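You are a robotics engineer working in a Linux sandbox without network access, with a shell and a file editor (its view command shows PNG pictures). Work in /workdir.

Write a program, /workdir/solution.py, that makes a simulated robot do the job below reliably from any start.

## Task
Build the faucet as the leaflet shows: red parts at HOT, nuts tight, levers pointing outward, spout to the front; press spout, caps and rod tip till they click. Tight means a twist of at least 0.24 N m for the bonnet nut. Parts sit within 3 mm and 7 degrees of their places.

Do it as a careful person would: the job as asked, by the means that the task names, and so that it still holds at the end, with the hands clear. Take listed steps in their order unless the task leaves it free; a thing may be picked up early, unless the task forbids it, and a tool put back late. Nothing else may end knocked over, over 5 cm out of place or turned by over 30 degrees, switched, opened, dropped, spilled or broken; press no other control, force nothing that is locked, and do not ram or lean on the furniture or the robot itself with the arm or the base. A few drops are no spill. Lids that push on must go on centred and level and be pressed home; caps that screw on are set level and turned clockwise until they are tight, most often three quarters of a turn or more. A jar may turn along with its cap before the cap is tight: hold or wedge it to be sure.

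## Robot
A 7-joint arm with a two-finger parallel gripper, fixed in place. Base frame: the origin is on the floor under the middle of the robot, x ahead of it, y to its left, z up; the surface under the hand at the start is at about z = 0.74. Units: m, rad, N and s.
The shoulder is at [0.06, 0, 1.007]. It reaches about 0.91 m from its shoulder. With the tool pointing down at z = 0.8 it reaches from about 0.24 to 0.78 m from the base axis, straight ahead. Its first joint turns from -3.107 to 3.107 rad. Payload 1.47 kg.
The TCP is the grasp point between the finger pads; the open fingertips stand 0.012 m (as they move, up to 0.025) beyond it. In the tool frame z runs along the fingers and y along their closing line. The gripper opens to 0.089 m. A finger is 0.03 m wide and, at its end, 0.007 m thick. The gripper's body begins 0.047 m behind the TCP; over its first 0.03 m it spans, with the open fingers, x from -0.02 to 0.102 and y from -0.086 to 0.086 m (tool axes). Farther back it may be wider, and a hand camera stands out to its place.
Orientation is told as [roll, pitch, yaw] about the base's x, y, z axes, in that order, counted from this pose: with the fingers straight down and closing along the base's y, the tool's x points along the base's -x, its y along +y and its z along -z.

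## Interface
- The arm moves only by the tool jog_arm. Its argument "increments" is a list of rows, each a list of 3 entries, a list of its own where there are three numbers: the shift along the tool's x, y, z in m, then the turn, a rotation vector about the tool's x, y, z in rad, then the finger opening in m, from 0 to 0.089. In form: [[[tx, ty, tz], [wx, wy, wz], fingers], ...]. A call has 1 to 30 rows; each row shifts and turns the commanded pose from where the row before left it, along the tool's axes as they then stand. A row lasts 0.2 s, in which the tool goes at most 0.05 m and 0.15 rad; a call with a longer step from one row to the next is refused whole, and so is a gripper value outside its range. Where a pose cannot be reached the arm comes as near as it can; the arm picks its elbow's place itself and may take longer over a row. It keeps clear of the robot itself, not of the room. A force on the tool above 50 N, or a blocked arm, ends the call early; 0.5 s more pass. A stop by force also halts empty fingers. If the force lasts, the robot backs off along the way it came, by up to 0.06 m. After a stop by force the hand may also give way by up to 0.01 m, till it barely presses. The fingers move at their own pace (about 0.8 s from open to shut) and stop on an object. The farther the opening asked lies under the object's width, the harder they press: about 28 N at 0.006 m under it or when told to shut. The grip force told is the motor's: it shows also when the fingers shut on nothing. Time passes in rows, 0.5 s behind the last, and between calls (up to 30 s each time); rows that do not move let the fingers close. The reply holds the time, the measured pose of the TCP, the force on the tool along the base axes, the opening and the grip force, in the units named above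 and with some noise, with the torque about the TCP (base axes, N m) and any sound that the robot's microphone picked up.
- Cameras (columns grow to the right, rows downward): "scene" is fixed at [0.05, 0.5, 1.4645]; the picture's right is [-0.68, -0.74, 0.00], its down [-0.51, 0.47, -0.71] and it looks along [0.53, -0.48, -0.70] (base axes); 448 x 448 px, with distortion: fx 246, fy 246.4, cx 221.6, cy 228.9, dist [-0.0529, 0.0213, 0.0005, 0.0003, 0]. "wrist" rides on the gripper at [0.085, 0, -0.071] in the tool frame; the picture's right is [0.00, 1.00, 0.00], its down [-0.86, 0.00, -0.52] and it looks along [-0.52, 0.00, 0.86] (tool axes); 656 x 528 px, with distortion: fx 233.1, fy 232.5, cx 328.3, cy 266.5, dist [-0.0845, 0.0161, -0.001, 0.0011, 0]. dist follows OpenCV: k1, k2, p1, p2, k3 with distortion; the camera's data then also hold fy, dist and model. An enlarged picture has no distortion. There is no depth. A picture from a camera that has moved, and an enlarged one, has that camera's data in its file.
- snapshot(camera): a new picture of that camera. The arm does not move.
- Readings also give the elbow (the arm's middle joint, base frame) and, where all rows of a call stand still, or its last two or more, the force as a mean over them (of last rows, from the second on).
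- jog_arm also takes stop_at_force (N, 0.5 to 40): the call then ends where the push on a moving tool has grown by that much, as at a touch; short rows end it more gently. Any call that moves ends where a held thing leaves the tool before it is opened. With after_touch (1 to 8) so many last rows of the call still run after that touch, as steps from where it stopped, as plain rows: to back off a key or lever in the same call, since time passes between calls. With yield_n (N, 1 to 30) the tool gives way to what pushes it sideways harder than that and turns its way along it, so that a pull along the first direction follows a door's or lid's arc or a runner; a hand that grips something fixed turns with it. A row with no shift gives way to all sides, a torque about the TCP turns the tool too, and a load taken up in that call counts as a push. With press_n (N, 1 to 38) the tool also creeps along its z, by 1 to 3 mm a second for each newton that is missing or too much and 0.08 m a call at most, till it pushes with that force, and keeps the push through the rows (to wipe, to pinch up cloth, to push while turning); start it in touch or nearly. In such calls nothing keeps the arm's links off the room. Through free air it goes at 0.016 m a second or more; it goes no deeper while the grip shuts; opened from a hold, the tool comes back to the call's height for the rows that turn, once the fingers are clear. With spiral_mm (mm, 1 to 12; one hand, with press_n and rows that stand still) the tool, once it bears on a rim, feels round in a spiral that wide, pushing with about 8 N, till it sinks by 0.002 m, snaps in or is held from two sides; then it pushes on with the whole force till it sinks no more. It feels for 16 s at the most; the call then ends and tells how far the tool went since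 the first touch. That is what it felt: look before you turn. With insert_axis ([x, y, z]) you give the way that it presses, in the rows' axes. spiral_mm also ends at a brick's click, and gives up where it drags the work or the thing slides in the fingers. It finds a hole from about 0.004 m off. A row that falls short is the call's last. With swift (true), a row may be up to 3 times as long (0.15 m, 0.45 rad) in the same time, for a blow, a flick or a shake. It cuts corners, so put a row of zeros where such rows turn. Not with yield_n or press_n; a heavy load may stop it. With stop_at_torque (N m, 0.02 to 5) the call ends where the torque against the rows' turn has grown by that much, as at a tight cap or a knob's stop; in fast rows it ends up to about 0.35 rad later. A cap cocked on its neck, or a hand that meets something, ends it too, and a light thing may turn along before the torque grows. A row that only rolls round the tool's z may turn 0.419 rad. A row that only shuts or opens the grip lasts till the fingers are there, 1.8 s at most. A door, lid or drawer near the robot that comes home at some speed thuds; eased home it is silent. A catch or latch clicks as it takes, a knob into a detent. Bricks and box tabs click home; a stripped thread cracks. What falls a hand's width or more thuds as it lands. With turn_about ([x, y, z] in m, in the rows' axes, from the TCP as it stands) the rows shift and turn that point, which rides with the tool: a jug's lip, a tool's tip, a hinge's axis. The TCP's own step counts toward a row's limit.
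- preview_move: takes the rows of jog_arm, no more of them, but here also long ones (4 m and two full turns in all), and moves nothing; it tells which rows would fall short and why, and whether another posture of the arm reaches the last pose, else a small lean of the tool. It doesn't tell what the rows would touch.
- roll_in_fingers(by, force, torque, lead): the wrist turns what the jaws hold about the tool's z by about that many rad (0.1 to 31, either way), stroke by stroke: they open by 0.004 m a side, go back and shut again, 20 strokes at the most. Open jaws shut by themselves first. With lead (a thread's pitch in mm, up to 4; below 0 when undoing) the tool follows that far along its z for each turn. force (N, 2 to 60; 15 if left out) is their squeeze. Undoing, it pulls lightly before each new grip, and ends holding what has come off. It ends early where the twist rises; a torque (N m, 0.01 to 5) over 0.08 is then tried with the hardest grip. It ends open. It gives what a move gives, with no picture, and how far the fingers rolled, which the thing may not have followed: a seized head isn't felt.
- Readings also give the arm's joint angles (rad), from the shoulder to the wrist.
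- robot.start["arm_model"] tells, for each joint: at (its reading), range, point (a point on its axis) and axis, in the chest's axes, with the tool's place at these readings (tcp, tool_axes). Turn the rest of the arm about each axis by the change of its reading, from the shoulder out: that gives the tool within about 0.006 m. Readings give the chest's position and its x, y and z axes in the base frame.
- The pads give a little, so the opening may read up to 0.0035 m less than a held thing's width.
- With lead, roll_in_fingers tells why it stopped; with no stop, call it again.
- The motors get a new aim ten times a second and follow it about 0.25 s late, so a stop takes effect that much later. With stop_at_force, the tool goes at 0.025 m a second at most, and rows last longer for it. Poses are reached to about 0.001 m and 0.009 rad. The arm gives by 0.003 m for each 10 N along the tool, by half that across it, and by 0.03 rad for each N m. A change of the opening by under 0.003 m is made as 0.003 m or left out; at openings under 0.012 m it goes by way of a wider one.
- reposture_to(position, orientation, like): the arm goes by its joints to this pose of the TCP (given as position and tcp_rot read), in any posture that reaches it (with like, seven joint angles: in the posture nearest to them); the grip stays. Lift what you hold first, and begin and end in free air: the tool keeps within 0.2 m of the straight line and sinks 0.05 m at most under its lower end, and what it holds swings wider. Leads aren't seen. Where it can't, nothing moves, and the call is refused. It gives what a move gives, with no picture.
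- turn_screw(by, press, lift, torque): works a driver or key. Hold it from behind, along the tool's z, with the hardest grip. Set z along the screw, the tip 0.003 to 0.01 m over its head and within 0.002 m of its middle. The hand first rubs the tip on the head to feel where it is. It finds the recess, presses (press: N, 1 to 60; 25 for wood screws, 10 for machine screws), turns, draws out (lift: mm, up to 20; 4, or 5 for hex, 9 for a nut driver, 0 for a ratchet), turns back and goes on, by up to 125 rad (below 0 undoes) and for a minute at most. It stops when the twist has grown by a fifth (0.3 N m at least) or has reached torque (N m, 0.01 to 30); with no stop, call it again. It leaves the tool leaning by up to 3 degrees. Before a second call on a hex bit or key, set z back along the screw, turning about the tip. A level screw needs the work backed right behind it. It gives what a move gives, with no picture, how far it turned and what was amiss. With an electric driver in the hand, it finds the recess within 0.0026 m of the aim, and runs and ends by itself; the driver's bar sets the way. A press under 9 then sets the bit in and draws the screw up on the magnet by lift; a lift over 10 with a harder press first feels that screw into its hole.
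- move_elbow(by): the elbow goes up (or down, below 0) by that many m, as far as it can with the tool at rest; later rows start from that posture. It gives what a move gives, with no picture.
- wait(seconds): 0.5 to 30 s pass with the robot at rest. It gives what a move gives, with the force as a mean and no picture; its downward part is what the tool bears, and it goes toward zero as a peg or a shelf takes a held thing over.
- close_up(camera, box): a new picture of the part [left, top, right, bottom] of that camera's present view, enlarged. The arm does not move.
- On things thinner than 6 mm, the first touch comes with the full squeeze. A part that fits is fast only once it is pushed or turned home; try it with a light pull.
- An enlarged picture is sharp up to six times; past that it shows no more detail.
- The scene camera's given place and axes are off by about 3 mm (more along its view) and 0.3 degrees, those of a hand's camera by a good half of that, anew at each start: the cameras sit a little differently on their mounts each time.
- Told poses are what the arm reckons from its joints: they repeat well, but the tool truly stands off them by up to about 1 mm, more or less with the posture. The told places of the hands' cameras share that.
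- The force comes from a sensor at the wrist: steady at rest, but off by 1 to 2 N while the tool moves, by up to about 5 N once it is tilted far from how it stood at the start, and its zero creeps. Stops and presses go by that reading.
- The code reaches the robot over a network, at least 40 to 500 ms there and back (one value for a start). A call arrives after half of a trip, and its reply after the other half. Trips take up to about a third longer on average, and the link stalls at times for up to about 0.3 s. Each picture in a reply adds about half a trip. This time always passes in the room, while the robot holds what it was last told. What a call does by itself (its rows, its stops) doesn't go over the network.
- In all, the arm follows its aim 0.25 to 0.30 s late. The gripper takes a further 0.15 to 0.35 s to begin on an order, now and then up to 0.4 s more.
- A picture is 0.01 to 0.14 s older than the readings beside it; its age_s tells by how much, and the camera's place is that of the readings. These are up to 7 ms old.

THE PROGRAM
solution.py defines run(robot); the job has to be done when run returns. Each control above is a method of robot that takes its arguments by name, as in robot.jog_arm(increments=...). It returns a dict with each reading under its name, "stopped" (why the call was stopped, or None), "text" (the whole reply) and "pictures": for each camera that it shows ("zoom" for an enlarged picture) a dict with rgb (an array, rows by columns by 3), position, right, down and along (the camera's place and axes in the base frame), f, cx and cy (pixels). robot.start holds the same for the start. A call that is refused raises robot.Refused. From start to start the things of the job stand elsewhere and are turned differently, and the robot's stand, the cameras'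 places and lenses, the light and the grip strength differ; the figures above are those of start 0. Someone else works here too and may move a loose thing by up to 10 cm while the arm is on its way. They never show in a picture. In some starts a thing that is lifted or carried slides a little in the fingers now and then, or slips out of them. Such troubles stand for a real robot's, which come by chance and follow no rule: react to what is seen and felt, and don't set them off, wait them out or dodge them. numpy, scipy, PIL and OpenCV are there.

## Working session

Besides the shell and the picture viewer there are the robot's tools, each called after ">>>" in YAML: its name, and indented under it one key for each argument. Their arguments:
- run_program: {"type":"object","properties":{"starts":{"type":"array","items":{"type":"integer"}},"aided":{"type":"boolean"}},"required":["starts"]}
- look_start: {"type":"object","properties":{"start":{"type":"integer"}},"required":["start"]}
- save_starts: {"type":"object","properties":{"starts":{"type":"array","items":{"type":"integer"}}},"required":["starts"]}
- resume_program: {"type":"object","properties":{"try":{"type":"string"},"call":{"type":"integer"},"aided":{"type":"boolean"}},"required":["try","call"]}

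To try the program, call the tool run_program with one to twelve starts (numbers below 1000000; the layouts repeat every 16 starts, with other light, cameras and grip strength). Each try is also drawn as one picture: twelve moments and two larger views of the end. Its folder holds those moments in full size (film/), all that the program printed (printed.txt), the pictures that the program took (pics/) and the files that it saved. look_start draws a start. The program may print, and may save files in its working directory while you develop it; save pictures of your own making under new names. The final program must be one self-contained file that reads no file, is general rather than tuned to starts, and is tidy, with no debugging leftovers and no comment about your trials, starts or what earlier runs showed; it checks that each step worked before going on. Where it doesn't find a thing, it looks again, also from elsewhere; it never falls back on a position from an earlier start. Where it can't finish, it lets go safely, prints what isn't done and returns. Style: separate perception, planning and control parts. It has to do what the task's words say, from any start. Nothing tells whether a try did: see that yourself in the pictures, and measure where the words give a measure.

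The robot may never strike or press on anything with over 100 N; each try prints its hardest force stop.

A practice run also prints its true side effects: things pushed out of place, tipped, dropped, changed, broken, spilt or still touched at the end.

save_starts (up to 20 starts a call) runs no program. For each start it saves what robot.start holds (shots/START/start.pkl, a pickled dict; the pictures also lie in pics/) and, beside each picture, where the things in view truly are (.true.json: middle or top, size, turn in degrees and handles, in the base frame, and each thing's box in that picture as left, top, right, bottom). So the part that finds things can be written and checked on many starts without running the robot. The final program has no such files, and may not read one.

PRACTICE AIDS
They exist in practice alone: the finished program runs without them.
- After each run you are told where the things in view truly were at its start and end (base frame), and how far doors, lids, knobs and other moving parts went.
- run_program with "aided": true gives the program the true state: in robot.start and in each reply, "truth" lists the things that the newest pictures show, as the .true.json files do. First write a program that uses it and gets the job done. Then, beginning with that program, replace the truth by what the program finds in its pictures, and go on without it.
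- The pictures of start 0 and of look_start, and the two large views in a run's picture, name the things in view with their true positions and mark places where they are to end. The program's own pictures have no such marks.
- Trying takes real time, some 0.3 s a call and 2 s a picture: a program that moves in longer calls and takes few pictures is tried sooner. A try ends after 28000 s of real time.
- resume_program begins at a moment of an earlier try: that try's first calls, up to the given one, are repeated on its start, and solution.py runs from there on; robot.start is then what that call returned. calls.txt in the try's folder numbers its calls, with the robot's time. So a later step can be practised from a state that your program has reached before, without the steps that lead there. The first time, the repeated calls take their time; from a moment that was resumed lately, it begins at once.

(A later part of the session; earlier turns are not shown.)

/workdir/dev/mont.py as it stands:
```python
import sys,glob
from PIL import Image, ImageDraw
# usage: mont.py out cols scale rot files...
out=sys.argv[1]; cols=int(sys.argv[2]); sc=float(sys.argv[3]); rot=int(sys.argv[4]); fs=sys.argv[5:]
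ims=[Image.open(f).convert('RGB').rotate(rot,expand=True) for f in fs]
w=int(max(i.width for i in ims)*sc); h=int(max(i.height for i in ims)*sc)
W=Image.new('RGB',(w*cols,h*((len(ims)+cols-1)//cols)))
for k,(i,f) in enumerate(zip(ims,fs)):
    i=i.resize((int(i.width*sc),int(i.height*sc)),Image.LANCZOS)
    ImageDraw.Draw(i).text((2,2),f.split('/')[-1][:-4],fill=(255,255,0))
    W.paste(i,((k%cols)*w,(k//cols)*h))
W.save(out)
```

>>> run_program:
  starts: [1,3,4,5,6,7,9,12]
  aided: true

```text
start 1: the program ran to its end; ended at 1255 s after 502 calls; force stops 0; side effects: none; picture: runs/025_start1/film.png
truly, at the start (base frame, m): red cartridge middle [0.59, 0.322, 0.785], turned -45.0 degrees; chrome bell cover middle [0.693, 0.137, 0.768], turned -143.0 degrees; faucet lever middle [0.477, 0.152, 0.757], turned -45.0 degrees; blue cartridge middle [0.308, 0.605, 0.785], turned -45.0 degrees; chrome bell cover middle [0.048, 0.492, 0.771], turned 65.0 degrees; faucet lever middle [0.138, 0.492, 0.757], turned 135.0 degrees; black base ring middle [0.214, 0.78, 0.75], turned 46.0 degrees; black base ring middle [0.265, 0.565, 0.754], turned -94.0 degrees; black base ring middle [0.436, 0.238, 0.754], turned -136.0 degrees; drain lift rod middle [0.163, 0.615, 0.794], turned -45.0 degrees; bonnet nut middle [0.662, 0.269, 0.758], turned -45.0 degrees; red index cap middle [0.62, 0.343, 0.755], turned 157.0 degrees; bonnet nut middle [0.255, 0.658, 0.758], turned -45.0 degrees; blue index cap middle [0.114, 0.393, 0.746], turned 144.0 degrees; faucet spout middle [0.567, 0.101, 0.803], turned -45.0 degrees; brass rod tip middle [0.354, 0.315, 0.757], turned -39.0 degrees
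truly, at the end (base frame, m): chrome bell cover middle [0.486, 0.355, 0.801], turned -109.0 degrees; faucet lever middle [0.504, 0.338, 0.833], turned -44.0 degrees; chrome bell cover middle [0.342, 0.499, 0.801], turned 32.0 degrees; faucet lever middle [0.323, 0.517, 0.833], turned 135.0 degrees; black base ring middle [0.486, 0.356, 0.774], turned 16.0 degrees; black base ring middle [0.341, 0.5, 0.774], turned -125.0 degrees; black base ring middle [0.413, 0.427, 0.774], turned -124.0 degrees; drain lift rod middle [0.439, 0.453, 0.814], turned -76.0 degrees; red index cap middle [0.341, 0.499, 0.848], turned -167.0 degrees; blue index cap middle [0.486, 0.355, 0.848], turned 135.0 degrees; faucet spout middle [0.385, 0.398, 0.834], turned -45.0 degrees; brass rod tip middle [0.439, 0.453, 0.862], turned -29.0 degrees; faucet deck middle [0.413, 0.427, 0.777], turned -45.0 degrees; faucet parts board middle [0.371, 0.385, 0.756], turned -45.0 degrees; faucet leaflet middle [0.639, 0.572, 0.873], turned -54.0 degrees
The faucet is built.

start 3: the program ran to its end; ended at 1051 s after 523 calls; force stops 0; side effects: none; picture: runs/025_start3/film.png
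truly, at the start (base frame, m): red cartridge middle [0.696, 0.287, 0.785], turned -45.0 degrees; chrome bell cover middle [0.824, 0.084, 0.762], turned -146.0 degrees; faucet lever middle [0.583, 0.117, 0.757], turned -45.0 degrees; blue cartridge middle [0.413, 0.569, 0.785], turned -45.0 degrees; chrome bell cover middle [0.243, 0.336, 0.769], turned 143.0 degrees; faucet lever middle [0.244, 0.456, 0.757], turned 135.0 degrees; black base ring middle [0.136, 0.467, 0.754], turned -39.0 degrees; black base ring middle [0.327, 0.39, 0.754], turned -78.0 degrees; black base ring middle [0.609, 0.19, 0.754], turned 165.0 degrees; drain lift rod middle [0.268, 0.58, 0.794], turned -45.0 degrees; bonnet nut middle [0.749, 0.245, 0.758], turned -77.0 degrees; red index cap middle [0.717, 0.334, 0.755], turned -148.0 degrees; bonnet nut middle [0.36, 0.622, 0.758], turned -45.0 degrees; blue index cap middle [0.29, 0.656, 0.755], turned -1.0 degrees; faucet spout middle [0.673, 0.066, 0.803], turned -45.0 degrees; brass rod tip middle [0.46, 0.319, 0.757], turned 135.0 degrees
truly, at the end (base frame, m): chrome bell cover middle [0.448, 0.465, 0.801], turned -104.0 degrees; faucet lever middle [0.61, 0.302, 0.833], turned -45.0 degrees; chrome bell cover middle [0.592, 0.32, 0.801], turned 109.0 degrees; faucet lever middle [0.43, 0.483, 0.833], turned 135.0 degrees; black base ring middle [0.592, 0.32, 0.774], turned -85.0 degrees; black base ring middle [0.448, 0.464, 0.774], turned -77.0 degrees; black base ring middle [0.52, 0.393, 0.774], turned -178.0 degrees; drain lift rod middle [0.546, 0.419, 0.814], turned -74.0 degrees; red index cap middle [0.448, 0.464, 0.848], turned 5.0 degrees; blue index cap middle [0.592, 0.32, 0.848], turned -49.0 degrees; faucet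 spout middle [0.491, 0.364, 0.834], turned -45.0 degrees; brass rod tip middle [0.546, 0.419, 0.862], turned 142.0 degrees; faucet deck middle [0.519, 0.392, 0.777], turned -45.0 degrees; faucet parts board middle [0.477, 0.35, 0.756], turned -45.0 degrees; faucet leaflet middle [0.666, 0.631, 0.873], turned -31.0 degrees
The faucet is built.

start 4: the program ran to its end; ended at 829 s after 375 calls; force stops 0; side effects: none; picture: runs/025_start4/film.png
truly, at the start (base frame, m): red cartridge middle [0.555, 0.287, 0.785], turned -45.0 degrees; chrome bell cover middle [0.614, 0.018, 0.762], turned 18.0 degrees; faucet lever middle [0.442, 0.117, 0.757], turned -45.0 degrees; blue cartridge middle [0.272, 0.569, 0.785], turned -45.0 degrees; chrome bell cover middle [0.145, 0.335, 0.771], turned 102.0 degrees; faucet lever middle [0.08, 0.444, 0.757], turned -153.0 degrees; black base ring middle [0.15, 0.523, 0.754], turned 120.0 degrees; black base ring middle [0.385, 0.257, 0.754], turned -41.0 degrees; black base ring middle [0.36, 0.151, 0.754], turned -62.0 degrees; drain lift rod middle [0.127, 0.58, 0.794], turned -45.0 degrees; bonnet nut middle [0.608, 0.234, 0.758], turned -45.0 degrees; red index cap middle [0.53, 0.366, 0.755], turned -125.0 degrees; bonnet nut middle [0.219, 0.622, 0.758], turned -45.0 degrees; blue index cap middle [-0.016, 0.524, 0.755], turned 110.0 degrees; faucet spout middle [0.532, 0.066, 0.803], turned -45.0 degrees; brass rod tip middle [0.256, 0.368, 0.757], turned -162.0 degrees
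truly, at the end (base frame, m): red cartridge middle [0.305, 0.464, 0.809], turned -45.0 degrees; chrome bell cover middle [0.59, 0.148, 0.771], turned 116.0 degrees; faucet lever middle [0.442, 0.117, 0.757], turned -45.0 degrees; blue cartridge middle [0.45, 0.321, 0.809], turned -45.0 degrees; chrome bell cover middle [0.305, 0.464, 0.801], turned 90.0 degrees; faucet lever middle [0.08, 0.444, 0.757], turned -153.0 degrees; black base ring middle [0.306, 0.464, 0.774], turned 105.0 degrees; black base ring middle [0.378, 0.392, 0.774], turned -25.0 degrees; black base ring middle [0.45, 0.321, 0.774], turned -23.0 degrees; drain lift rod middle [0.127, 0.58, 0.794], turned -45.0 degrees; bonnet nut middle [0.45, 0.32, 0.794], turned -40.0 degrees; red index cap middle [0.53, 0.366, 0.755], turned -125.0 degrees; blue index cap middle [-0.016, 0.524, 0.755], turned 110.0 degrees; faucet spout middle [0.531, 0.064, 0.802], turned -45.0 degrees; brass rod tip middle [0.256, 0.368, 0.757], turned -162.0 degrees; faucet deck middle [0.378, 0.392, 0.777], turned -45.0 degrees
ring (right): the ring has moved
bell (right): the part left the fingers
bell (right): the arm fell short (out of reach)
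bell (right): the arm fell short (out of reach)
bell (right): the arm fell short (out of reach)
bell (right): the arm fell short (out of reach)
bell (right): the arm fell short (out of reach)
bell (right): the arm fell short (out of reach)
Stopped: bell (right) failed again and again. Not done: bell (right), lever (left), lever (right), red cap (left), blue cap (right), rod (guide), tip (guide), spout (stub).

start 5: the program ran to its end; ended at 1207 s after 566 calls; force stops 0; side effects: none; picture: runs/025_start5/film.png
truly, at the start (base frame, m): red cartridge middle [0.661, 0.322, 0.785], turned -45.0 degrees; chrome bell cover middle [0.718, 0.182, 0.771], turned 82.0 degrees; faucet lever middle [0.548, 0.152, 0.757], turned -45.0 degrees; blue cartridge middle [0.378, 0.605, 0.785], turned -45.0 degrees; chrome bell cover middle [0.277, 0.757, 0.771], turned 90.0 degrees; faucet lever middle [0.209, 0.492, 0.757], turned 135.0 degrees; black base ring middle [0.165, 0.641, 0.754], turned -144.0 degrees; black base ring middle [0.297, 0.417, 0.754], turned -31.0 degrees; black base ring middle [0.465, 0.262, 0.754], turned 100.0 degrees; drain lift rod middle [0.233, 0.615, 0.794], turned -45.0 degrees; bonnet nut middle [0.714, 0.269, 0.758], turned -45.0 degrees; red index cap middle [0.665, 0.372, 0.755], turned 147.0 degrees; bonnet nut middle [0.322, 0.672, 0.758], turned 132.0 degrees; blue index cap middle [0.212, 0.423, 0.755], turned -38.0 degrees; faucet spout middle [0.63, 0.109, 0.765], turned -37.0 degrees; brass rod tip middle [0.416, 0.317, 0.757], turned -124.0 degrees
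truly, at the end (base frame, m): chrome bell cover middle [0.556, 0.356, 0.801], turned 107.0 degrees; faucet lever middle [0.574, 0.338, 0.833], turned -46.0 degrees; chrome bell cover middle [0.412, 0.499, 0.801], turned 66.0 degrees; faucet lever middle [0.394, 0.517, 0.833], turned 135.0 degrees; black base ring middle [0.556, 0.356, 0.774], turned 143.0 degrees; black base ring middle [0.412, 0.499, 0.774], turned -32.0 degrees; black base ring middle [0.484, 0.427, 0.774], turned 116.0 degrees; drain lift rod middle [0.284, 0.456, 0.753], turned 30.0 degrees; red index cap middle [0.412, 0.499, 0.848], turned -146.0 degrees; blue index cap middle [0.556, 0.356, 0.848], turned -79.0 degrees; faucet spout middle [0.63, 0.109, 0.765], turned -37.0 degrees; brass rod tip middle [0.416, 0.317, 0.757], turned -124.0 degrees; faucet deck middle [0.484, 0.428, 0.777], turned -45.0 degrees; faucet parts board middle [0.442, 0.385, 0.756], turned -45.0 degrees
rod (guide): the part left the fingers
rod (guide): the rod is not where it was
rod (guide): the rod is not where it was
rod (guide): the rod is not where it was
rod (guide): the rod is not where it was
rod (guide): the rod is not where it was
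rod (guide): the rod is not where it was
Stopped: rod (guide) failed again and again. Not done: rod (guide), tip (guide), spout (stub).

start 6: the program ran to its end; ended at 1296 s after 642 calls; force stops 0; side effects: none; picture: runs/025_start6/film.png
truly, at the start (base frame, m): red cartridge middle [0.626, 0.287, 0.785], turned -45.0 degrees; chrome bell cover middle [0.752, 0.074, 0.762], turned 150.0 degrees; faucet lever middle [0.513, 0.117, 0.757], turned -45.0 degrees; blue cartridge middle [0.343, 0.569, 0.785], turned -45.0 degrees; chrome bell cover middle [0.193, 0.656, 0.771], turned -4.0 degrees; faucet lever middle [0.157, 0.444, 0.757], turned -154.0 degrees; black base ring middle [0.083, 0.469, 0.754], turned 36.0 degrees; black base ring middle [0.292, 0.394, 0.754], turned 152.0 degrees; black base ring middle [0.464, 0.199, 0.754], turned 59.0 degrees; drain lift rod middle [0.198, 0.58, 0.794], turned -45.0 degrees; bonnet nut middle [0.679, 0.234, 0.758], turned -45.0 degrees; red index cap middle [0.334, 0.246, 0.755], turned 116.0 degrees; bonnet nut middle [0.29, 0.622, 0.758], turned -45.0 degrees; blue index cap middle [0.058, 0.523, 0.755], turned 131.0 degrees; faucet spout middle [0.59, 0.088, 0.765], turned -65.0 degrees; brass rod tip middle [0.415, 0.292, 0.757], turned 75.0 degrees
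truly, at the end (base frame, m): chrome bell cover middle [0.521, 0.321, 0.801], turned 172.0 degrees; faucet lever middle [0.539, 0.302, 0.833], turned -45.0 degrees; chrome bell cover middle [0.377, 0.464, 0.801], turned -21.0 degrees; faucet lever middle [0.359, 0.482, 0.833], turned 135.0 degrees; black base ring middle [0.521, 0.32, 0.774], turned -12.0 degrees; black base ring middle [0.377, 0.464, 0.774], turned 150.0 degrees; black base ring middle [0.449, 0.393, 0.774], turned 73.0 degrees; drain lift rod middle [0.475, 0.418, 0.814], turned -79.0 degrees; red index cap middle [0.377, 0.465, 0.848], turned 131.0 degrees; blue index cap middle [0.521, 0.32, 0.848], turned 71.0 degrees; faucet spout middle [0.528, 0.15, 0.765], turned 1.0 degrees; brass rod tip middle [0.475, 0.418, 0.862], turned 71.0 degrees; faucet parts board middle [0.406, 0.35, 0.756], turned -45.0 degrees; faucet deck middle [0.449, 0.392, 0.777], turned -45.0 degrees
tip (guide): the part left the fingers
spout (stub): the spout is held badly
spout (stub): the arm fell short (out of reach)
spout (stub): the arm fell short (out of reach)
spout (stub): the arm fell short (out of reach)
spout (stub): the arm fell short (out of reach)
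spout (stub): the arm fell short (out of reach)
spout (stub): the arm fell short (out of reach)
Stopped: spout (stub) failed again and again. Not done: spout (stub).

start 7: the program ran to its end; ended at 2535 s after 1026 calls; force stops 0; side effects: none; picture: runs/025_start7/film.png
truly, at the start (base frame, m): red cartridge middle [0.661, 0.251, 0.785], turned -45.0 degrees; chrome bell cover middle [0.667, 0.15, 0.771], turned -87.0 degrees; faucet lever middle [0.548, 0.081, 0.757], turned -45.0 degrees; blue cartridge middle [0.378, 0.534, 0.785], turned -45.0 degrees; chrome bell cover middle [0.255, 0.697, 0.768], turned -62.0 degrees; faucet lever middle [0.23, 0.418, 0.757], turned 86.0 degrees; black base ring middle [0.257, 0.257, 0.752], turned -9.0 degrees; black base ring middle [0.339, 0.368, 0.754], turned 123.0 degrees; black base ring middle [0.484, 0.131, 0.754], turned 148.0 degrees; drain lift rod middle [0.233, 0.544, 0.794], turned -45.0 degrees; bonnet nut middle [0.714, 0.198, 0.758], turned -45.0 degrees; red index cap middle [0.521, 0.186, 0.755], turned -108.0 degrees; bonnet nut middle [0.325, 0.587, 0.758], turned -45.0 degrees; blue index cap middle [0.107, 0.543, 0.751], turned 149.0 degrees; faucet spout middle [0.639, 0.079, 0.765], turned -107.0 degrees; brass rod tip middle [0.456, 0.276, 0.757], turned 12.0 degrees
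truly, at the end (base frame, m): chrome bell cover middle [0.411, 0.429, 0.801], turned -106.0 degrees; faucet lever middle [0.575, 0.267, 0.833], turned -44.0 degrees; chrome bell cover middle [0.557, 0.284, 0.801], turned -142.0 degrees; faucet lever middle [0.395, 0.447, 0.833], turned 135.0 degrees; black base ring middle [0.556, 0.285, 0.774], turned -35.0 degrees; black base ring middle [0.412, 0.429, 0.774], turned 123.0 degrees; black base ring middle [0.484, 0.357, 0.774], turned 178.0 degrees; drain lift rod middle [0.511, 0.383, 0.814], turned -79.0 degrees; red index cap middle [0.412, 0.429, 0.848], turned -71.0 degrees; blue index cap middle [0.557, 0.285, 0.848], turned 61.0 degrees; faucet spout middle [0.733, -0.093, 0.756], turned -172.0 degrees; brass rod tip middle [0.511, 0.383, 0.862], turned -11.0 degrees
spout (stub): the spout is not where it was
spout (stub): the hand cannot get at the spout
spout (stub): the spout is nowhere to be seen
spout (stub): the spout is nowhere to be seen
spout (stub): the spout is nowhere to be seen
spout (stub): the arm fell short (stopped in row 15: the arm was blocked (arm near the robot's body); the commanded pose is now the measured one)
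spout (stub): the arm fell short (stopped in row 15: the arm was blocked (arm near the robot's body); the commanded pose is now the measured one)
Stopped: spout (stub) failed again and again. Not done: spout (stub).

start 9: the program ran to its end; ended at 1542 s after 732 calls; force stops 0; side effects: none; picture: runs/025_start9/film.png
truly, at the start (base frame, m): red cartridge middle [0.626, 0.286, 0.785], turned -45.0 degrees; chrome bell cover middle [0.757, 0.136, 0.77], turned -148.0 degrees; faucet lever middle [0.513, 0.117, 0.757], turned -45.0 degrees; blue cartridge middle [0.343, 0.569, 0.785], turned -45.0 degrees; chrome bell cover middle [0.11, 0.602, 0.771], turned 153.0 degrees; faucet lever middle [0.173, 0.456, 0.757], turned 135.0 degrees; black base ring middle [0.008, 0.498, 0.75], turned 82.0 degrees; black base ring middle [0.231, 0.353, 0.754], turned 161.0 degrees; black base ring middle [0.617, 0.352, 0.754], turned -135.0 degrees; drain lift rod middle [0.198, 0.58, 0.794], turned -45.0 degrees; bonnet nut middle [0.679, 0.233, 0.758], turned -45.0 degrees; red index cap middle [0.466, 0.251, 0.755], turned -92.0 degrees; bonnet nut middle [0.29, 0.622, 0.758], turned -45.0 degrees; blue index cap middle [0.226, 0.679, 0.755], turned 34.0 degrees; faucet spout middle [0.627, 0.08, 0.765], turned 48.0 degrees; brass rod tip middle [0.306, 0.384, 0.757], turned -47.0 degrees
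truly, at the end (base frame, m): chrome bell cover middle [0.521, 0.321, 0.801], turned -98.0 degrees; faucet lever middle [0.539, 0.303, 0.833], turned -45.0 degrees; chrome bell cover middle [0.377, 0.464, 0.801], turned 120.0 degrees; faucet lever middle [0.359, 0.482, 0.833], turned 135.0 degrees; black base ring middle [0.521, 0.32, 0.774], turned 84.0 degrees; black base ring middle [0.377, 0.464, 0.774], turned 149.0 degrees; black base ring middle [0.448, 0.393, 0.774], turned -148.0 degrees; red index cap middle [0.376, 0.464, 0.848], turned 3.0 degrees; blue index cap middle [0.521, 0.321, 0.848], turned -10.0 degrees; faucet spout middle [0.627, 0.079, 0.765], turned 54.0 degrees; brass rod tip middle [0.475, 0.419, 0.862], turned -81.0 degrees; faucet parts board middle [0.407, 0.35, 0.756], turned -45.0 degrees; faucet deck middle [0.449, 0.392, 0.777], turned -45.0 degrees
bell (right): the bell has moved
spout (stub): the fingers missed the spout
spout (stub): the fingers missed the spout
spout (stub): the fingers missed the spout
spout (stub): the fingers missed the spout
spout (stub): the fingers missed the spout
spout (stub): the fingers missed the spout
spout (stub): the fingers missed the spout
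Stopped: spout (stub) failed again and again. Not done: spout (stub).

start 12: the program ran to its end; ended at 2423 s after 1109 calls; force stops 0; side effects: none; picture: runs/025_start12/film.png
truly, at the start (base frame, m): red cartridge middle [0.626, 0.357, 0.785], turned -45.0 degrees; chrome bell cover middle [0.799, 0.211, 0.762], turned 99.0 degrees; faucet lever middle [0.528, 0.199, 0.757], turned 117.0 degrees; blue cartridge middle [0.343, 0.64, 0.785], turned -45.0 degrees; chrome bell cover middle [0.013, 0.601, 0.768], turned -123.0 degrees; faucet lever middle [0.173, 0.527, 0.757], turned 135.0 degrees; black base ring middle [0.114, 0.489, 0.754], turned -35.0 degrees; black base ring middle [0.419, 0.226, 0.754], turned 95.0 degrees; black base ring middle [0.562, 0.28, 0.754], turned -45.0 degrees; drain lift rod middle [0.198, 0.651, 0.794], turned -45.0 degrees; bonnet nut middle [0.684, 0.294, 0.758], turned 58.0 degrees; red index cap middle [0.469, 0.32, 0.755], turned -146.0 degrees; bonnet nut middle [0.29, 0.693, 0.758], turned -45.0 degrees; blue index cap middle [0.111, 0.665, 0.755], turned -48.0 degrees; faucet spout middle [0.608, 0.115, 0.765], turned 50.0 degrees; brass rod tip middle [0.317, 0.34, 0.757], turned 174.0 degrees
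truly, at the end (base frame, m): chrome bell cover middle [0.377, 0.536, 0.801], turned 139.0 degrees; faucet lever middle [0.539, 0.373, 0.833], turned -45.0 degrees; chrome bell cover middle [0.521, 0.391, 0.801], turned 177.0 degrees; faucet lever middle [0.359, 0.554, 0.833], turned 135.0 degrees; black base ring middle [0.376, 0.536, 0.774], turned -62.0 degrees; black base ring middle [0.52, 0.391, 0.774], turned 109.0 degrees; black base ring middle [0.449, 0.463, 0.774], turned -26.0 degrees; drain lift rod middle [0.475, 0.489, 0.814], turned -77.0 degrees; red index cap middle [0.377, 0.536, 0.848], turned 179.0 degrees; blue index cap middle [0.521, 0.391, 0.848], turned -89.0 degrees; faucet spout middle [0.703, 0.002, 0.756], turned -178.0 degrees; brass rod tip middle [0.475, 0.489, 0.862], turned 171.0 degrees
spout (stub): the hand cannot get at the spout
spout (stub): the spout is not where it was
spout (stub): the spout is nowhere to be seen
spout (stub): the spout is nowhere to be seen
spout (stub): the spout is nowhere to be seen
spout (stub): the spout is nowhere to be seen
spout (stub): the spout is nowhere to be seen
Stopped: spout (stub) failed again and again. Not done: spout (stub).
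```

```bash
cd /workdir; tail -qn1 runs/025*/log.txt; c() { sed 's/  */ /g' | cut -c1-190; }; echo S4; awk '/STEP bell \(right/,0' runs/025_start4/log.txt | c | head -30; echo S5; awk '/STEP rod/,0' runs/025_start5/log.txt | c | head -24; echo S6; awk '/STEP tip/,0' runs/025_start6/log.txt | c | head -60
```

```text
[502|1255] END real 1751s cpu 88s 310MB
[1109|2423] END real 3003s cpu 642s 314MB
[523|1051] END real 1542s cpu 80s 306MB
[375|829] END real 1215s cpu 140s 317MB
[566|1207] END real 1721s cpu 210s 311MB
[642|1296] END real 1786s cpu 165s 311MB
[1026|2535] END real 3074s cpu 624s 312MB
[732|1542] END real 2028s cpu 248s 318MB
S4
[282|656] STEP bell (right) real 1048s
[286|664] locate bell s=0.75 at [613.5 18.6 740. ] moved [-0.1 -0.7 -0.3] tilt 0.1 yaw 4 err [-0.5 0.5 0.5] tilt 0 yaw 18.0
[286|664] plan cost 0.02 grip-lean 0 lean 0 roll -0.14 at [ 0. 0. 29.3] open 59 (0.2s)
[288|666] take bell s=0.79 d(tool)=[ 0.4 -0. 0. ] err [-0.1 0.5 0.5] tilt 0 yaw 18.0
[292|674] grip 44.0 of 45.0 F [-0.1 -0.2 0.1] 27.8N
[294|676] heard thud F [0.3, -0.9, 0.0]
[294|676] stopped: stopped in row 10: the held thing left the tool; the commanded pose is now the measured one
[294|678] TROUBLE the part left the fingers at [0.467 0.235 0.9 ] in ['move', 'follow', 'command', '_note2', 'note']
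[300|688] on_post bell s=0.30 off [-5.8 9.3 -4.3] tilt 29 err [ 147. -141.6 -6.5] tilt 0 yaw 90.0
[312|703] spot [('red cap', 1.13, [89, -126]), ('blue cap', 1.06, [-186, 372]), ('lever', 0.87, [-150, -240]), ('lever', 0.85, [-174, 248]), ('tip', 1.13, [-104, 69]), ('rod', 0.82, [-45, 31
[316|742] locate spout s=0.70 at [562.6 96.8 750.8] moved [-4.3 -5. -1.4] tilt 4.8 yaw -135 err [ 2.7 3. -2. ] tilt 5 yaw -45.0
[320|748] locate bell s=0.25 at [582.8 154. 749.1] moved [-7. 7.8 -0.3] tilt 1.8 yaw -2 err [-6.5 5.9 0.6] tilt 180 yaw 116.0
[320|748] locate bell s=0.20 at [598.6 138.7 748.2] moved [-1.4 0.2 -0.2] tilt 0.7 yaw 1 err [ 8.3 -9.1 -0.3] tilt 180 yaw 116.0
[320|748] locate bell s=0.26 at [583.7 153.4 748.9] moved [ 0.5 -0.2 -0.1] tilt 4.9 yaw 2 err [-7.6 6.9 0.3] tilt 180 yaw 116.0
[332|765] spot [] missing ['bell']
[337|779] TROUBLE the arm fell short (out of reach) at [0.548 0.368 1.056] in ['survey', 'overview', 'approach', 'go', 'move']
[344|788] TROUBLE the arm fell short (out of reach) at [0.476 0.407 1.055] in ['survey', 'overview', 'approach', 'go', 'move']
[351|797] TROUBLE the arm fell short (out of reach) at [0.474 0.408 1.054] in ['survey', 'overview', 'approach', 'go', 'move']
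[358|808] TROUBLE the arm fell short (out of reach) at [0.475 0.407 1.056] in ['survey', 'overview', 'approach', 'go', 'move']
[365|817] TROUBLE the arm fell short (out of reach) at [0.476 0.408 1.056] in ['survey', 'overview', 'approach', 'go', 'move']
[372|826] TROUBLE the arm fell short (out of reach) at [0.476 0.406 1.055] in ['survey', 'overview', 'approach', 'go', 'move']
[374|828] TROUBLE bell (right) failed again and again at [0.476 0.407 1.058] in ['<module>', 'run', 'run', '_fit2', 'run']
[375|829] END real 1215s cpu 140s 317MB
S5
[420|833] STEP rod (guide) real 1313s
[424|841] locate rod s=0.77 at [233. 615.3 750.3] moved [-0.3 0. 0.8] tilt 0.3 yaw 4 err [0.2 0.2 1. ] tilt 0 yaw -45.0
[424|841] plan cost 0.01 grip-lean 0 lean 0 roll 0.00 at [ 0. 0. 86.8] open 22 (0.6s)
[426|846] take rod s=0.71 d(tool)=[-0. 0.5 -0. ] err [ 0.7 -0. 1. ] tilt 0 yaw -45.0
[429|851] grip 8.0 of 8.0 F [ 0.1 -0.1 -0.2] 28.1N
[431|853] heard thud F [0.7, 0.1, -0.1]
[431|853] stopped: stopped in row 10: the held thing left the tool; the commanded pose is now the measured one
[431|856] TROUBLE the part left the fingers at [0.428 0.474 0.96 ] in ['move', 'follow', 'command', '_note2', 'note']
[437|865] on_post rod s=0.37 off [ -5.1 -12.9 9.9] tilt 17 err [222.2 -2.2 69.3] tilt 90 yaw 30.0
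[449|881] spot [('tip', 1.05, [-127, -30]), ('rod', 0.72, [-45, 311]), ('spout', 0.61, [-123, -336])] missing []
[453|912] locate spout s=0.74 at [665.5 51.3 771.5] moved [-3.7 2.3 -0.5] tilt 95.7 yaw 69 err [ 0.7 -3.8 0.5] tilt 95 yaw -37.0
[457|921] locate rod s=0.16 at [236.1 622.8 751.6] moved [3. 7.7 1.8] tilt 0.4 yaw -1 err [-47.7 167. 43.3] tilt 90 yaw 30.0
[457|921] TROUBLE the rod is not where it was at [0.26 0.628 0.916] in ['run', '_fit2', 'run', 'place', 'take_for']
[471|940] spot [('tip', 1.07, [-127, -30]), ('rod', 0.71, [-45, 311]), ('spout', 0.69, [-124, -331])] missing []
[475|968] locate rod s=0.15 at [235.5 622.9 750.5] moved [3.1 8.4 0.8] tilt 1.7 yaw -2 err [-47.6 167.8 42.1] tilt 90 yaw 30.0
[475|968] TROUBLE the rod is not where it was at [0.215 0.639 0.916] in ['run', '_fit2', 'run', 'place', 'take_for']
[489|987] spot [('tip', 1.04, [-127, -29]), ('rod', 0.72, [-45, 310]), ('spout', 0.59, [-124, -335])] missing []
[493|1021] locate spout s=0.74 at [665.5 51.4 771.7] moved [-3.1 2.2 -0.4] tilt 95.8 yaw 70 err [ 0.8 -3.7 0.6] tilt 95 yaw -37.0
[497|1029] locate rod s=0.10 at [235.8 622.7 751. ] moved [2. 7.8 0.2] tilt 0.9 yaw -1 err [-48. 167.4 42.7] tilt 90 yaw 30.0
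[497|1029] TROUBLE the rod is not where it was at [0.263 0.628 0.917] in ['run', '_fit2', 'run', 'place', 'take_for']
[511|1048] spot [('tip', 1.04, [-127, -30]), ('rod', 0.7, [-46, 311]), ('spout', 0.65, [-123, -331])] missing []
[515|1076] locate spout s=0.74 at [665.5 51.4 771.8] moved [-0.3 -0.8 -0.2] tilt 95.7 yaw 69 err [ 0.9 -3.7 0.9] tilt 95 yaw -37.0
[519|1085] locate rod s=0.17 at [235.7 622.7 750.7] moved [3.1 8.2 1.9] tilt 1.1 yaw 1 err [-48. 167.5 42.3] tilt 90 yaw 30.0
[519|1085] TROUBLE the rod is not where it was at [0.26 0.629 0.914] in ['run', '_fit2', 'run', 'place', 'take_for']
S6
[431|865] STEP tip (guide) real 1309s
[435|872] locate tip s=0.76 at [414.8 292.7 749.5] moved [-1. 1.1 -0.5] tilt 0.2 yaw 5 err [-0.2 0.6 0.5] tilt 0 yaw 75.0
[435|872] plan cost 0.02 grip-lean 0 lean 0 roll 0.10 at [ 0. 0. 27.] open 30 (0.4s)
[437|876] take tip s=0.81 d(tool)=[ 0.1 -0.3 0. ] err [-0.3 0.9 0.5] tilt 0 yaw 75.0
[440|881] grip 15.5 of 16.0 F [ 0. -0.1 0.1] 27.6N
[442|882] stopped: stopped in row 7: the held thing left the tool; the commanded pose is now the measured one
[442|884] TROUBLE the part left the fingers at [0.448 0.397 0.906] in ['move', 'follow', 'command', '_note2', 'note']
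[448|894] on_post tip s=0.34 off [ 1.6 -2.2 20.4] tilt 20 err [ 95.5 158.7 127.3] tilt 0 yaw 47.0
[460|910] spot [('tip', 1.12, [-143, -45]), ('spout', 0.49, [-251, 482])] missing []
[464|937] locate spout s=0.23 at [-119.2 550.9 741.8] moved [-11. -0.7 -0.2] tilt 2.2 yaw 8 err [-670.4 467.1 28. ] tilt 96 yaw -65.0
[464|937] locate spout s=0.22 at [-80.9 510.1 740.5] moved [-3. 0.6 -0.5] tilt 2.0 yaw 28 err [-638.5 441.4 27.6] tilt 96 yaw -65.0
[464|937] locate spout s=0.26 at [-175.7 576.7 764.5] moved [-8.4 -3.7 -0.2] tilt 95.6 yaw 17 err [-713.1 452.1 -7. ] tilt 96 yaw -65.0
[476|957] spot [('spout', 0.56, [-114, -317])] missing []
[480|988] locate spout s=0.72 at [592.6 21. 772.8] moved [-2.8 -3.1 -0.8] tilt 96.4 yaw 40 err [-1. -3.1 1. ] tilt 96 yaw -65.0
[484|996] locate tip s=0.86 at [378.5 260.3 749. ] moved [-0.7 0.9 -0.7] tilt 0.4 yaw 6 err [-0.5 0.3 -0. ] tilt 0 yaw 47.0
[484|996] plan cost 0.05 grip-lean 0 lean 0 roll -0.41 at [ 0. 0. 27.] open 30 (0.2s)
[486|1000] take tip s=0.83 d(tool)=[-0.2 -0.3 -0. ] err [-0.8 0.6 -0. ] tilt 0 yaw 47.0
[489|1005] grip 15.8 of 16.0 F [0.1 0. 0.3] 28.0N
[492|1009] in_hand tip s=0.70 d(tool)=[ 0.4 -0.2 -0.6] r=[ 0. 0.2 -0.2] err [-0.3 0.7 0.6] tilt 0 yaw 71.0
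[493|1009] insert rod s=0.74 d(tool)=[-0.4 0.5 0. ] 
[501|1018] pressed 12 rest F [-0.2 0. 4.5] z 0.8828
[509|1030] touch [0.2 0.4 3.9] F [ 0.2 -0.1 0.7]
[513|1033] heard snap F [0.8, 0.5, 14.4]
[514|1035] pressed 42 rest F [ 0.1 -0.2 0.7] z 0.8955
[517|1038] check tip s=0.87 d(tool)=[-0. 0.6 -0.1] r=[-0.2 -0.1 1.2] err [0.1 0.5 1.2] tilt 0 yaw 71.0
[517|1038] STEP spout (stub) real 1516s
[521|1046] locate spout s=0.73 at [592.6 21.1 772.4] moved [ 0.1 0.1 -0.5] tilt 96.4 yaw 40 err [-1. -3. 0.5] tilt 96 yaw -65.0
[521|1046] no plan (8.5s)
[525|1059] locate peg s=0.41 at [633.1 96.8 749.6] moved [-0.1 0.8 -0.4] tilt 1.7 yaw -2 
[525|1059] locate peg s=0.48 at [633.3 97.2 750.2] moved [ 0. 0.3 -0. ] tilt 3.7 yaw -21 
[525|1059] plan cost 4.65 grip-lean 67 lean 29 roll 2.13 at [-40. 0. 33.7] open 43 (0.1s)
[527|1066] take spout s=0.69 d(tool)=[-1.5 1.3 0.8] err [ 1. -3.5 0.5] tilt 96 yaw -65.0
[532|1074] grip 30.0 of 28.8 F [0.2 0.2 0.2] 27.8N
[535|1082] in_hand spout s=0.25 d(tool)=[-0.7 -0.4 7. ] r=[ 0. -14. -0.1] err [-22.2 -0.7 16.8] tilt 75 yaw 32.0
[536|1082] insert mesh s=0.00 d(tool)=[0. 0. 0.] 
[548|1101] locate spout s=0.13 at [629.2 136.8 749.5] moved [ 9.9 5.2 -0.4] tilt 1.6 yaw -66 err [-19.7 2. 36.7] tilt 96 yaw -177.0
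[548|1101] locate spout s=0.67 at [600.1 124.8 773. ] moved [ 0.4 0. -0.7] tilt 96.9 yaw -75 err [-3. 2.3 1.6] tilt 96 yaw -177.0
[548|1101] locate spout s=0.67 at [600.1 124.8 772.9] moved [ 0.8 -0.1 -0.6] tilt 96.7 yaw -75 err [-2.9 2.3 1.8] tilt 96 yaw -177.0
[548|1101] no plan (0.0s)
[552|1120] locate peg s=0.54 at [633.5 97.5 750.8] moved [ 0.1 -0.2 0.6] tilt 6.0 yaw -20 
[552|1120] locate peg s=0.50 at [633.9 95.4 750.9] moved [ 0.3 -0.3 0.7] tilt 5.5 yaw 7 
[552|1120] locate peg s=0.49 at [631.5 96.3 751.5] moved [ -4.5 -10.6 0.4] tilt 5.4 yaw -2 
[552|1120] no plan (0.0s)
[552|1120] no plan (0.0s)
[552|1120] plan cost 3.46 grip-lean 96 lean 1 roll 0.03 at [-43.3 0. 8.2] open 37 (0.1s)
[554|1125] take spout s=0.68 d(tool)=[ 0. -0.8 0. ] err [-3.1 3.1 1.6] tilt 96 yaw -177.0
[559|1133] grip 29.7 of 28.8 F [-0.5 -0.3 0.4] 27.4N
[562|1138] in_hand spout s=0.65 d(tool)=[-0. -0.4 0.1] r=[ 0.6 0.1 -0.2] err [2. 4.1 1.4] tilt 96 yaw 110.0
[564|1142] touch [-0.3 0.6 3.9] F [ 0.1 -0.2 -0.4]
[570|1152] locate spout s=0.69 at [537.4 213.4 772.3] moved [ 1.5 -0.7 0.3] tilt 97.4 yaw -152 err [1.9 3.4 0.4] tilt 97 yaw 141.0
[570|1152] no plan (0.6s)
[574|1160] locate peg s=0.55 at [633.7 97.4 751.4] moved [ 0.2 -0.1 0.6] tilt 6.1 yaw -21 
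[574|1160] plan cost 4.18 grip-lean 45 lean 52 roll 1.76 at [24.7 0. 49.5] open 43 (0.1s)
[576|1167] take spout s=0.66 d(tool)=[ 0.3 -0.7 0.4] err [1. 3.5 0.4] tilt 97 yaw 141.0
[582|1177] grip 29.0 of 28.8 F [-0.4 -0. 0.2] 27.5N
[585|1183] in_hand spout s=0.74 d(tool)=[-3.3 -0.2 4.3] r=[ 0.2 20.1 -0.8] err [ 2.7 1.9 -0.9] tilt 21 yaw -75.0
[585|1183] TROUBLE the spout is held badly at [0.674 0.091 0.857] in ['place', 'take_for', 'put_down', 'insert', 'carry']
[588|1190] in_hand spout s=0.74 d(tool)=[-0.1 -0. -0.2] r=[-0.1 1.3 0.3] err [ 3.2 -0.7 0.6] tilt 97 yaw 17.0
[593|1198] touch [0.9 0.2 4.9] F [ 0.1 -0.3 -0.4]
[599|1209] on_post spout s=0.40 off [-5.6 1. 6.5] tilt 9 err [-81.9 283.6 74.5] tilt 96 yaw 1.0
```

```bash
cd /workdir; c() { sed 's/  */ /g' | cut -c1-170; }; for s in 7 9 12; do echo S$s; awk '/STEP spout/,0' runs/025_start$s/log.txt | c | grep -v "no plan\|locate peg" | head -$((s==9?9:22)); done; echo S6; tail -12 runs/025_start6/log.txt | c | head -6; for s in 1 3 4 5 6 7 9 12; do sed -i '/STEP spout/,$d' /dev/null 2>/dev/null; done; python3 dev/brief.py 025 | grep -v "spout (stub)\|check lever" | awk '/^==/{n=0} n++<9' | cut -c1-150
```

```text
S7
[480|1004] STEP spout (stub) real 1503s
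[484|1012] locate spout s=0.70 at [596. 27.9 772.3] moved [ 0.2 -0.1 0.7] tilt 96.2 yaw -2 err [-3.2 -0.9 1. ] tilt 96 yaw -107.0
[488|1025] plan cost 4.25 grip-lean 67 lean 29 roll 1.38 at [-40. 0. 33.7] open 43 (0.2s)
[490|1030] take spout s=0.76 d(tool)=[-0.5 0.6 0.3] err [-2.6 -1.5 1. ] tilt 96 yaw -107.0
[494|1038] grip 30.0 of 28.8 F [ 0.2 -0.2 0.4] 27.7N
[497|1046] in_hand spout s=0.72 d(tool)=[ 0.7 -0.2 0.1] r=[-1.1 -0.9 -0. ] err [ 0.5 3.6 -2.4] tilt 2 yaw 14.0
[498|1046] insert mesh s=0.00 d(tool)=[0. 0. 0.] 
[507|1058] heard thud F [-0.4, 0.7, 0.7]
[510|1066] locate spout s=0.12 at [675.8 94.7 748.4] moved [10.3 -2. 0.8] tilt 2.1 yaw -84 err [-26.8 23.6 42.2] tilt 96 yaw 103.0
[510|1066] locate spout s=0.33 at [653.4 81.8 770.8] moved [0.1 0.1 0.5] tilt 94.0 yaw -94 err [-2.5 5.6 7.2] tilt 96 yaw 103.0
[510|1066] locate spout s=0.29 at [635.5 45.6 782.9] moved [ 1. 0.3 -0.3] tilt 97.1 yaw -41 err [-7.9 10.1 8.1] tilt 96 yaw 103.0
[510|1066] TROUBLE the spout is not where it was at [0.698 0.03 0.94 ] in ['run', '_fit2', 'run', 'place', 'take_for']
[516|1088] on_post spout s=0.40 off [-4.3 2.4 0.4] tilt 10 err [-225.3 360.1 72.9] tilt 96 yaw 103.0
[528|1116] spot [('spout', 0.64, [-67, -380])] missing []
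[532|1152] locate spout s=0.67 at [672.9 95.7 771.2] moved [ 0.4 -0.4 -4.3] tilt 95.6 yaw -108 err [-0.1 5.1 2.6] tilt 96 yaw 103.0
[536|1159] locate spout s=0.76 at [672.8 95.6 771.2] moved [-0.7 0. -2.5] tilt 96.3 yaw -105 err [-0.8 5.1 0.1] tilt 96 yaw 103.0
[540|1165] plan cost 2.28 grip-lean 96 lean 8 roll -0.55 at [-43.3 0. 8.2] open 43 (0.0s)
[542|1171] take spout s=0.68 d(tool)=[ 0.2 0.2 -0. ] err [-0.7 4.9 0.1] tilt 96 yaw 103.0
[548|1181] grip 29.5 of 28.8 F [-0.4 -0.4 0.5] 27.9N
[551|1186] in_hand spout s=0.75 d(tool)=[ 0.3 -0.3 -0.2] r=[ 0.1 -0.4 -0.3] err [3. 3.3 0.2] tilt 96 yaw 105.0
[556|1194] touch [-0.1 -0.5 3.9] F [ 0.1 -0.1 -0.5]
[562|1204] locate spout s=0.69 at [586.6 174.2 772.3] moved [0.4 0.2 0.1] tilt 96.1 yaw -164 err [2.1 3.8 0.6] tilt 96 yaw 104.0
S9
[517|1072] STEP spout (stub) real 1536s
[521|1080] locate spout s=0.63 at [628.1 11.7 770.5] moved [ 0.7 -0.1 1.3] tilt 96.4 yaw 145 err [ 1.9 -3.2 0.3] tilt 96 yaw 50.0
[525|1094] plan cost 4.20 grip-lean 67 lean 29 roll 0.86 at [-32.2 0. 30.4] open 43 (0.0s)
[527|1098] take spout s=0.66 d(tool)=[ 0.2 -0.4 -0.1] err [ 1.7 -2.8 0.3] tilt 96 yaw 50.0
[531|1106] grip 30.7 of 28.8 F [-0.1 -0.2 -0. ] 27.8N
[531|1106] TROUBLE the fingers missed the spout at [0.654 0.046 0.78 ] in ['_fit2', 'run', 'place', 'take_for', 'take']
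[545|1125] spot [('spout', 0.61, [-97, -351])] missing []
[549|1154] locate spout s=0.62 at [628.2 11.8 770.5] moved [ 0.2 -0.5 0.4] tilt 96.1 yaw 144 err [ 1.9 -3. 0.3] tilt 96 yaw 50.0
[553|1160] locate spout s=0.61 at [628.3 12. 770.3] moved [ 0.3 0.2 -0.1] tilt 96.1 yaw 144 err [ 2.2 -2.8 0.2] tilt 96 yaw 50.0
S12
[479|922] STEP spout (stub) real 1385s
[483|931] locate spout s=0.68 at [668.5 145.2 771.8] moved [ 0.1 -0.3 0.3] tilt 96.1 yaw 155 err [ 4.2 -0.3 0.4] tilt 96 yaw 50.0
[487|943] plan cost 3.76 grip-lean 33 lean 63 roll 0.96 at [13.1 0. 54.1] open 43 (0.0s)
[489|947] take spout s=0.66 d(tool)=[-0. -0.1 -0. ] err [ 4.1 -0.3 0.4] tilt 96 yaw 50.0
[495|958] grip 29.1 of 28.8 F [ 0.8 -0.2 -0.4] 28.1N
[498|963] in_hand spout s=0.77 d(tool)=[-0. -0.3 0.4] r=[-0.1 -0.1 -0.2] err [ 2.7 -0.4 -2.2] tilt 0 yaw -90.0
[499|963] insert mesh s=0.41 d(tool)=[ 0.3 -0.1 -0.2] 
[511|981] locate spout s=0.17 at [668.9 156.7 748.6] moved [-1.5 -8.2 0.6] tilt 1.1 yaw 174 err [28.7 -8. 36.6] tilt 96 yaw 3.0
[511|981] locate spout s=0.65 at [666.3 143.3 771.4] moved [-0.1 -0.2 -0.5] tilt 96.1 yaw 106 err [ 2.3 -2.2 0.1] tilt 96 yaw 3.0
[511|981] locate spout s=0.66 at [666.3 143.3 771.5] moved [-6.9 -0.6 -0.5] tilt 96.2 yaw 106 err [ 2.3 -2.2 0.1] tilt 96 yaw 3.0
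[515|1002] plan cost 3.77 grip-lean 33 lean 63 roll 0.04 at [15. 0. 57.] open 43 (0.0s)
[517|1006] take spout s=0.64 d(tool)=[ 0.1 -0.1 0.2] err [ 2.5 -2. 0.1] tilt 96 yaw 3.0
[523|1016] grip 28.8 of 28.8 F [0.1 0.1 0.3] 28.2N
[526|1022] in_hand spout s=0.77 d(tool)=[ 0.1 -0.2 -0.8] r=[ 1.3 0.1 -0.6] err [ 3.1 -0.7 -1.9] tilt 2 yaw -93.0
[527|1022] insert mesh s=0.42 d(tool)=[ 0.3 0.1 -0.2] 
[536|1036] locate spout s=0.15 at [678.7 166.5 749.9] moved [ 7.7 -0.3 0.1] tilt 0.9 yaw 177 err [18. 5. 37.] tilt 96 yaw 17.0
[536|1036] locate spout s=0.65 at [686.6 141.4 770.4] moved [-4.6 -0.3 -0.2] tilt 95.8 yaw 107 err [ 2.7 -2.5 0.1] tilt 96 yaw 17.0
[536|1036] locate spout s=0.65 at [686.6 141.4 770.5] moved [-4.9 -0.4 -1. ] tilt 95.8 yaw 107 err [ 2.7 -2.5 0.1] tilt 96 yaw 17.0
[540|1055] plan cost 4.06 grip-lean 33 lean 63 roll 0.09 at [13.9 0. 55.3] open 37 (0.1s)
[542|1060] take spout s=0.69 d(tool)=[-0. -0.3 -0. ] err [ 2.6 -2.2 0.1] tilt 96 yaw 17.0
[548|1070] grip 28.8 of 28.8 F [-0. 0.1 0.2] 27.6N
[551|1076] in_hand spout s=0.79 d(tool)=[ 0.2 -0.2 0.1] r=[0.4 0. 0.4] err [ 3.2 -0.4 -1.9] tilt 1 yaw -91.0
S6
[623|1271] locate peg s=0.48 at [633.1 98.6 751.2] moved [-0.6 1.3 -0.3] tilt 5.8 yaw -23 
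[623|1271] locate peg s=0.48 at [632.6 96.6 750.1] moved [ 0.2 -0. 0.6] tilt 3.9 yaw 12 
[623|1271] locate peg s=0.49 at [632.6 96.6 750.1] moved [ 0.1 -0. 0.6] tilt 3.9 yaw -9 
[623|1271] plan cost 3.65 grip-lean 33 lean 63 roll 0.05 at [13.1 0. 54.1] open 43 (0.0s)
[624|1276] TROUBLE the arm fell short (out of reach) at [0.401 0.079 0.891] in ['place', 'take_for', 'take', 'go', 'move']
[627|1280] TROUBLE the arm fell short (out of reach) at [0.376 0.072 0.906] in ['survey', 'overview', 'approach', 'go', 'move']
== 025_start1 [502|1255] END real 1751s cpu 88s 310MB
   ring (right)   [102|248] plan cost 4.36 grip-lean 45 lean 32 roll -0.03 at [-14.4 -0. 26.4] open 65 (0.9s)
   ring (right)   [121|287] check ring s=0.83 d(tool)=[-1.4 0.7 2.8] r=[-0.2 -0.5 0.3] err [ 0.5 -0. 0.6] tilt 0 yaw 16.0
   rod (guide)    [435|1120] check rod s=0.65 d(tool)=[-0.5 -0.4 0.4] r=[-0. 0.1 3.6] err [-0.1 0.4 1.7] tilt 0 yaw -76.0
== 025_start3 [523|1051] END real 1542s cpu 80s 306MB
== 025_start4 [375|829] END real 1215s cpu 140s 317MB
   ring (right)   [92|163] take ring s=0.07 d(tool)=[ 2.7 -0.1 -0. ] err [-20.1 -44.8 -0.3] tilt 0 yaw -67.0
   ring (right)   [92|163] TROUBLE the ring has moved at [0.36 0.152 0.796] in ['_fit2', 'run', 'place', 'take_for', 'take']
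   bell (right)   [294|676] heard thud F [0.3, -0.9, 0.0]
   bell (right)   [294|676] stopped: stopped in row 10: the held thing left the tool; the commanded pose is now the measured one
   bell (right)   [294|678] TROUBLE the part left the fingers at [0.467 0.235 0.9 ] in ['move', 'follow', 'command', '_note2', 'note']
   bell (right)   [300|688] on_post bell s=0.30 off [-5.8 9.3 -4.3] tilt 29 err [ 147. -141.6 -6.5] tilt 0 yaw 90.0
   bell (right)   [320|748] locate bell s=0.25 at [582.8 154. 749.1] moved [-7. 7.8 -0.3] tilt 1.8 yaw -2 err [-6.5 5.9 0.6] tilt 180 yaw 116.0
   bell (right)   [320|748] locate bell s=0.20 at [598.6 138.7 748.2] moved [-1.4 0.2 -0.2] tilt 0.7 yaw 1 err [ 8.3 -9.1 -0.3] tilt 180 yaw 116.0
== 025_start5 [566|1207] END real 1721s cpu 210s 311MB
   rod (guide)    [431|853] heard thud F [0.7, 0.1, -0.1]
   rod (guide)    [431|853] stopped: stopped in row 10: the held thing left the tool; the commanded pose is now the measured one
   rod (guide)    [431|856] TROUBLE the part left the fingers at [0.428 0.474 0.96 ] in ['move', 'follow', 'command', '_note2', 'note']
   rod (guide)    [437|865] on_post rod s=0.37 off [ -5.1 -12.9 9.9] tilt 17 err [222.2 -2.2 69.3] tilt 90 yaw 30.0
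   rod (guide)    [457|921] locate rod s=0.16 at [236.1 622.8 751.6] moved [3. 7.7 1.8] tilt 0.4 yaw -1 err [-47.7 167. 43.3] tilt 90 yaw 30.0
   rod (guide)    [457|921] TROUBLE the rod is not where it was at [0.26 0.628 0.916] in ['run', '_fit2', 'run', 'place', 'take_for']
   rod (guide)    [475|968] locate rod s=0.15 at [235.5 622.9 750.5] moved [3.1 8.4 0.8] tilt 1.7 yaw -2 err [-47.6 167.8 42.1] tilt 90 yaw 30.0
   rod (guide)    [475|968] TROUBLE the rod is not where it was at [0.215 0.639 0.916] in ['run', '_fit2', 'run', 'place', 'take_for']
== 025_start6 [642|1296] END real 1786s cpu 165s 311MB
   touches 4 red cap (left)
   tip (guide)    [442|882] stopped: stopped in row 7: the held thing left the tool; the commanded pose is now the measured one
   tip (guide)    [442|884] TROUBLE the part left the fingers at [0.448 0.397 0.906] in ['move', 'follow', 'command', '_note2', 'note']
   tip (guide)    [448|894] on_post tip s=0.34 off [ 1.6 -2.2 20.4] tilt 20 err [ 95.5 158.7 127.3] tilt 0 yaw 47.0
   tip (guide)    [464|937] locate spout s=0.23 at [-119.2 550.9 741.8] moved [-11. -0.7 -0.2] tilt 2.2 yaw 8 err [-670.4 467.1 28. ] tilt 96 yaw -65.
   tip (guide)    [464|937] locate spout s=0.22 at [-80.9 510.1 740.5] moved [-3. 0.6 -0.5] tilt 2.0 yaw 28 err [-638.5 441.4 27.6] tilt 96 yaw -65.0
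   tip (guide)    [464|937] locate spout s=0.26 at [-175.7 576.7 764.5] moved [-8.4 -3.7 -0.2] tilt 95.6 yaw 17 err [-713.1 452.1 -7. ] tilt 96 yaw -6
== 025_start7 [1026|2535] END real 3074s cpu 624s 312M
   touches 4 red cap (left)
   blue cap (righ [393|873] in_hand cap s=0.81 d(tool)=[ 2.2 -0.1 -1.4] r=[-0.2 -0.5 -0.2] err [-0.3 0.8 -0. ] tilt 0 yaw 62.0
== 025_start9 [732|1542] END real 2028s cpu 248s 318MB
   bell (right)   [274|685] take bell s=0.07 d(tool)=[ 1.7 0.6 -0.2] err [ 7.9 98. 6.9] tilt 0 yaw -123.0
   bell (right)   [274|685] TROUBLE the bell has moved at [0.754 0.123 0.831] in ['_fit2', 'run', 'place', 'take_for', 'take']
   lever (left)   [336|816] insert cartridge s=0.42 d(tool)=[ 0.1 -0.1 -0. ] 
   touches 4 lever (left)
== 025_start12 [1109|2423] END real 3003s cpu 642s 314M
```

```bash
cd /workdir; R=runs/025_start12; awk '/STEP spout/,0' $R/log.txt | sed 's/  */ /g' | cut -c1-150 | sed -n '3,12p'; sed -n '497,508p' $R/calls.txt; F=$(ls $R/o*.jpg | awk '/check_tip/{f=1} f' | sed -n '2,9p'); echo $F | tr ' ' '\n' | xargs -n1 basename | tr '\n' ' '; python3 dev/mont.py /tmp/a.png 2 0.75 0 $F
```

```text
[483|931] no plan (6.1s)
[487|943] locate peg s=0.55 at [633.4 167.8 750.5] moved [0.4 0.4 1.4] tilt 5.7 yaw 3 
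[487|943] locate peg s=0.55 at [633.4 167.9 750.5] moved [0.1 0.4 0.4] tilt 5.9 yaw 1 
[487|943] plan cost 3.76 grip-lean 33 lean 63 roll 0.96 at [13.1 0. 54.1] open 43 (0.0s)
[489|947] take spout s=0.66 d(tool)=[-0. -0.1 -0. ] err [ 4.1 -0.3 0.4] tilt 96 yaw 50.0
[495|958] grip 29.1 of 28.8 F [ 0.8 -0.2 -0.4] 28.1N
[498|963] in_hand spout s=0.77 d(tool)=[-0. -0.3 0.4] r=[-0.1 -0.1 -0.2] err [ 2.7 -0.4 -2.2] tilt 0 yaw -90.0
[499|963] insert mesh s=0.41 d(tool)=[ 0.3 -0.1 -0.2] 
[511|981] locate spout s=0.17 at [668.9 156.7 748.6] moved [-1.5 -8.2 0.6] tilt 1.1 yaw 174 err [28.7 -8. 36.6] tilt 96 yaw 3.0
[511|981] locate spout s=0.65 at [666.3 143.3 771.4] moved [-0.1 -0.2 -0.5] tilt 96.1 yaw 106 err [ 2.3 -2.2 0.1] tilt 96 yaw 3.0
497 963.3 s jog_arm
498 963.3 s close_up
499 963.8 s close_up
500 964.9 s jog_arm
501 966.5 s jog_arm
502 968.1 s jog_arm
503 968.9 s jog_arm
504 969.7 s jog_arm
505 972.5 s jog_arm
506 974.1 s jog_arm
507 975.3 s jog_arm
508 977.6 s jog_arm
o079_locate_spout.jpg o080_locate_mesh.jpg o081_locate_mesh.jpg o082_take_spout.jpg o083_in_hand_spout.jpg o084_insert_mesh.jpg o085_locate_spout.jpg o086_locate_spout.jpg 
```

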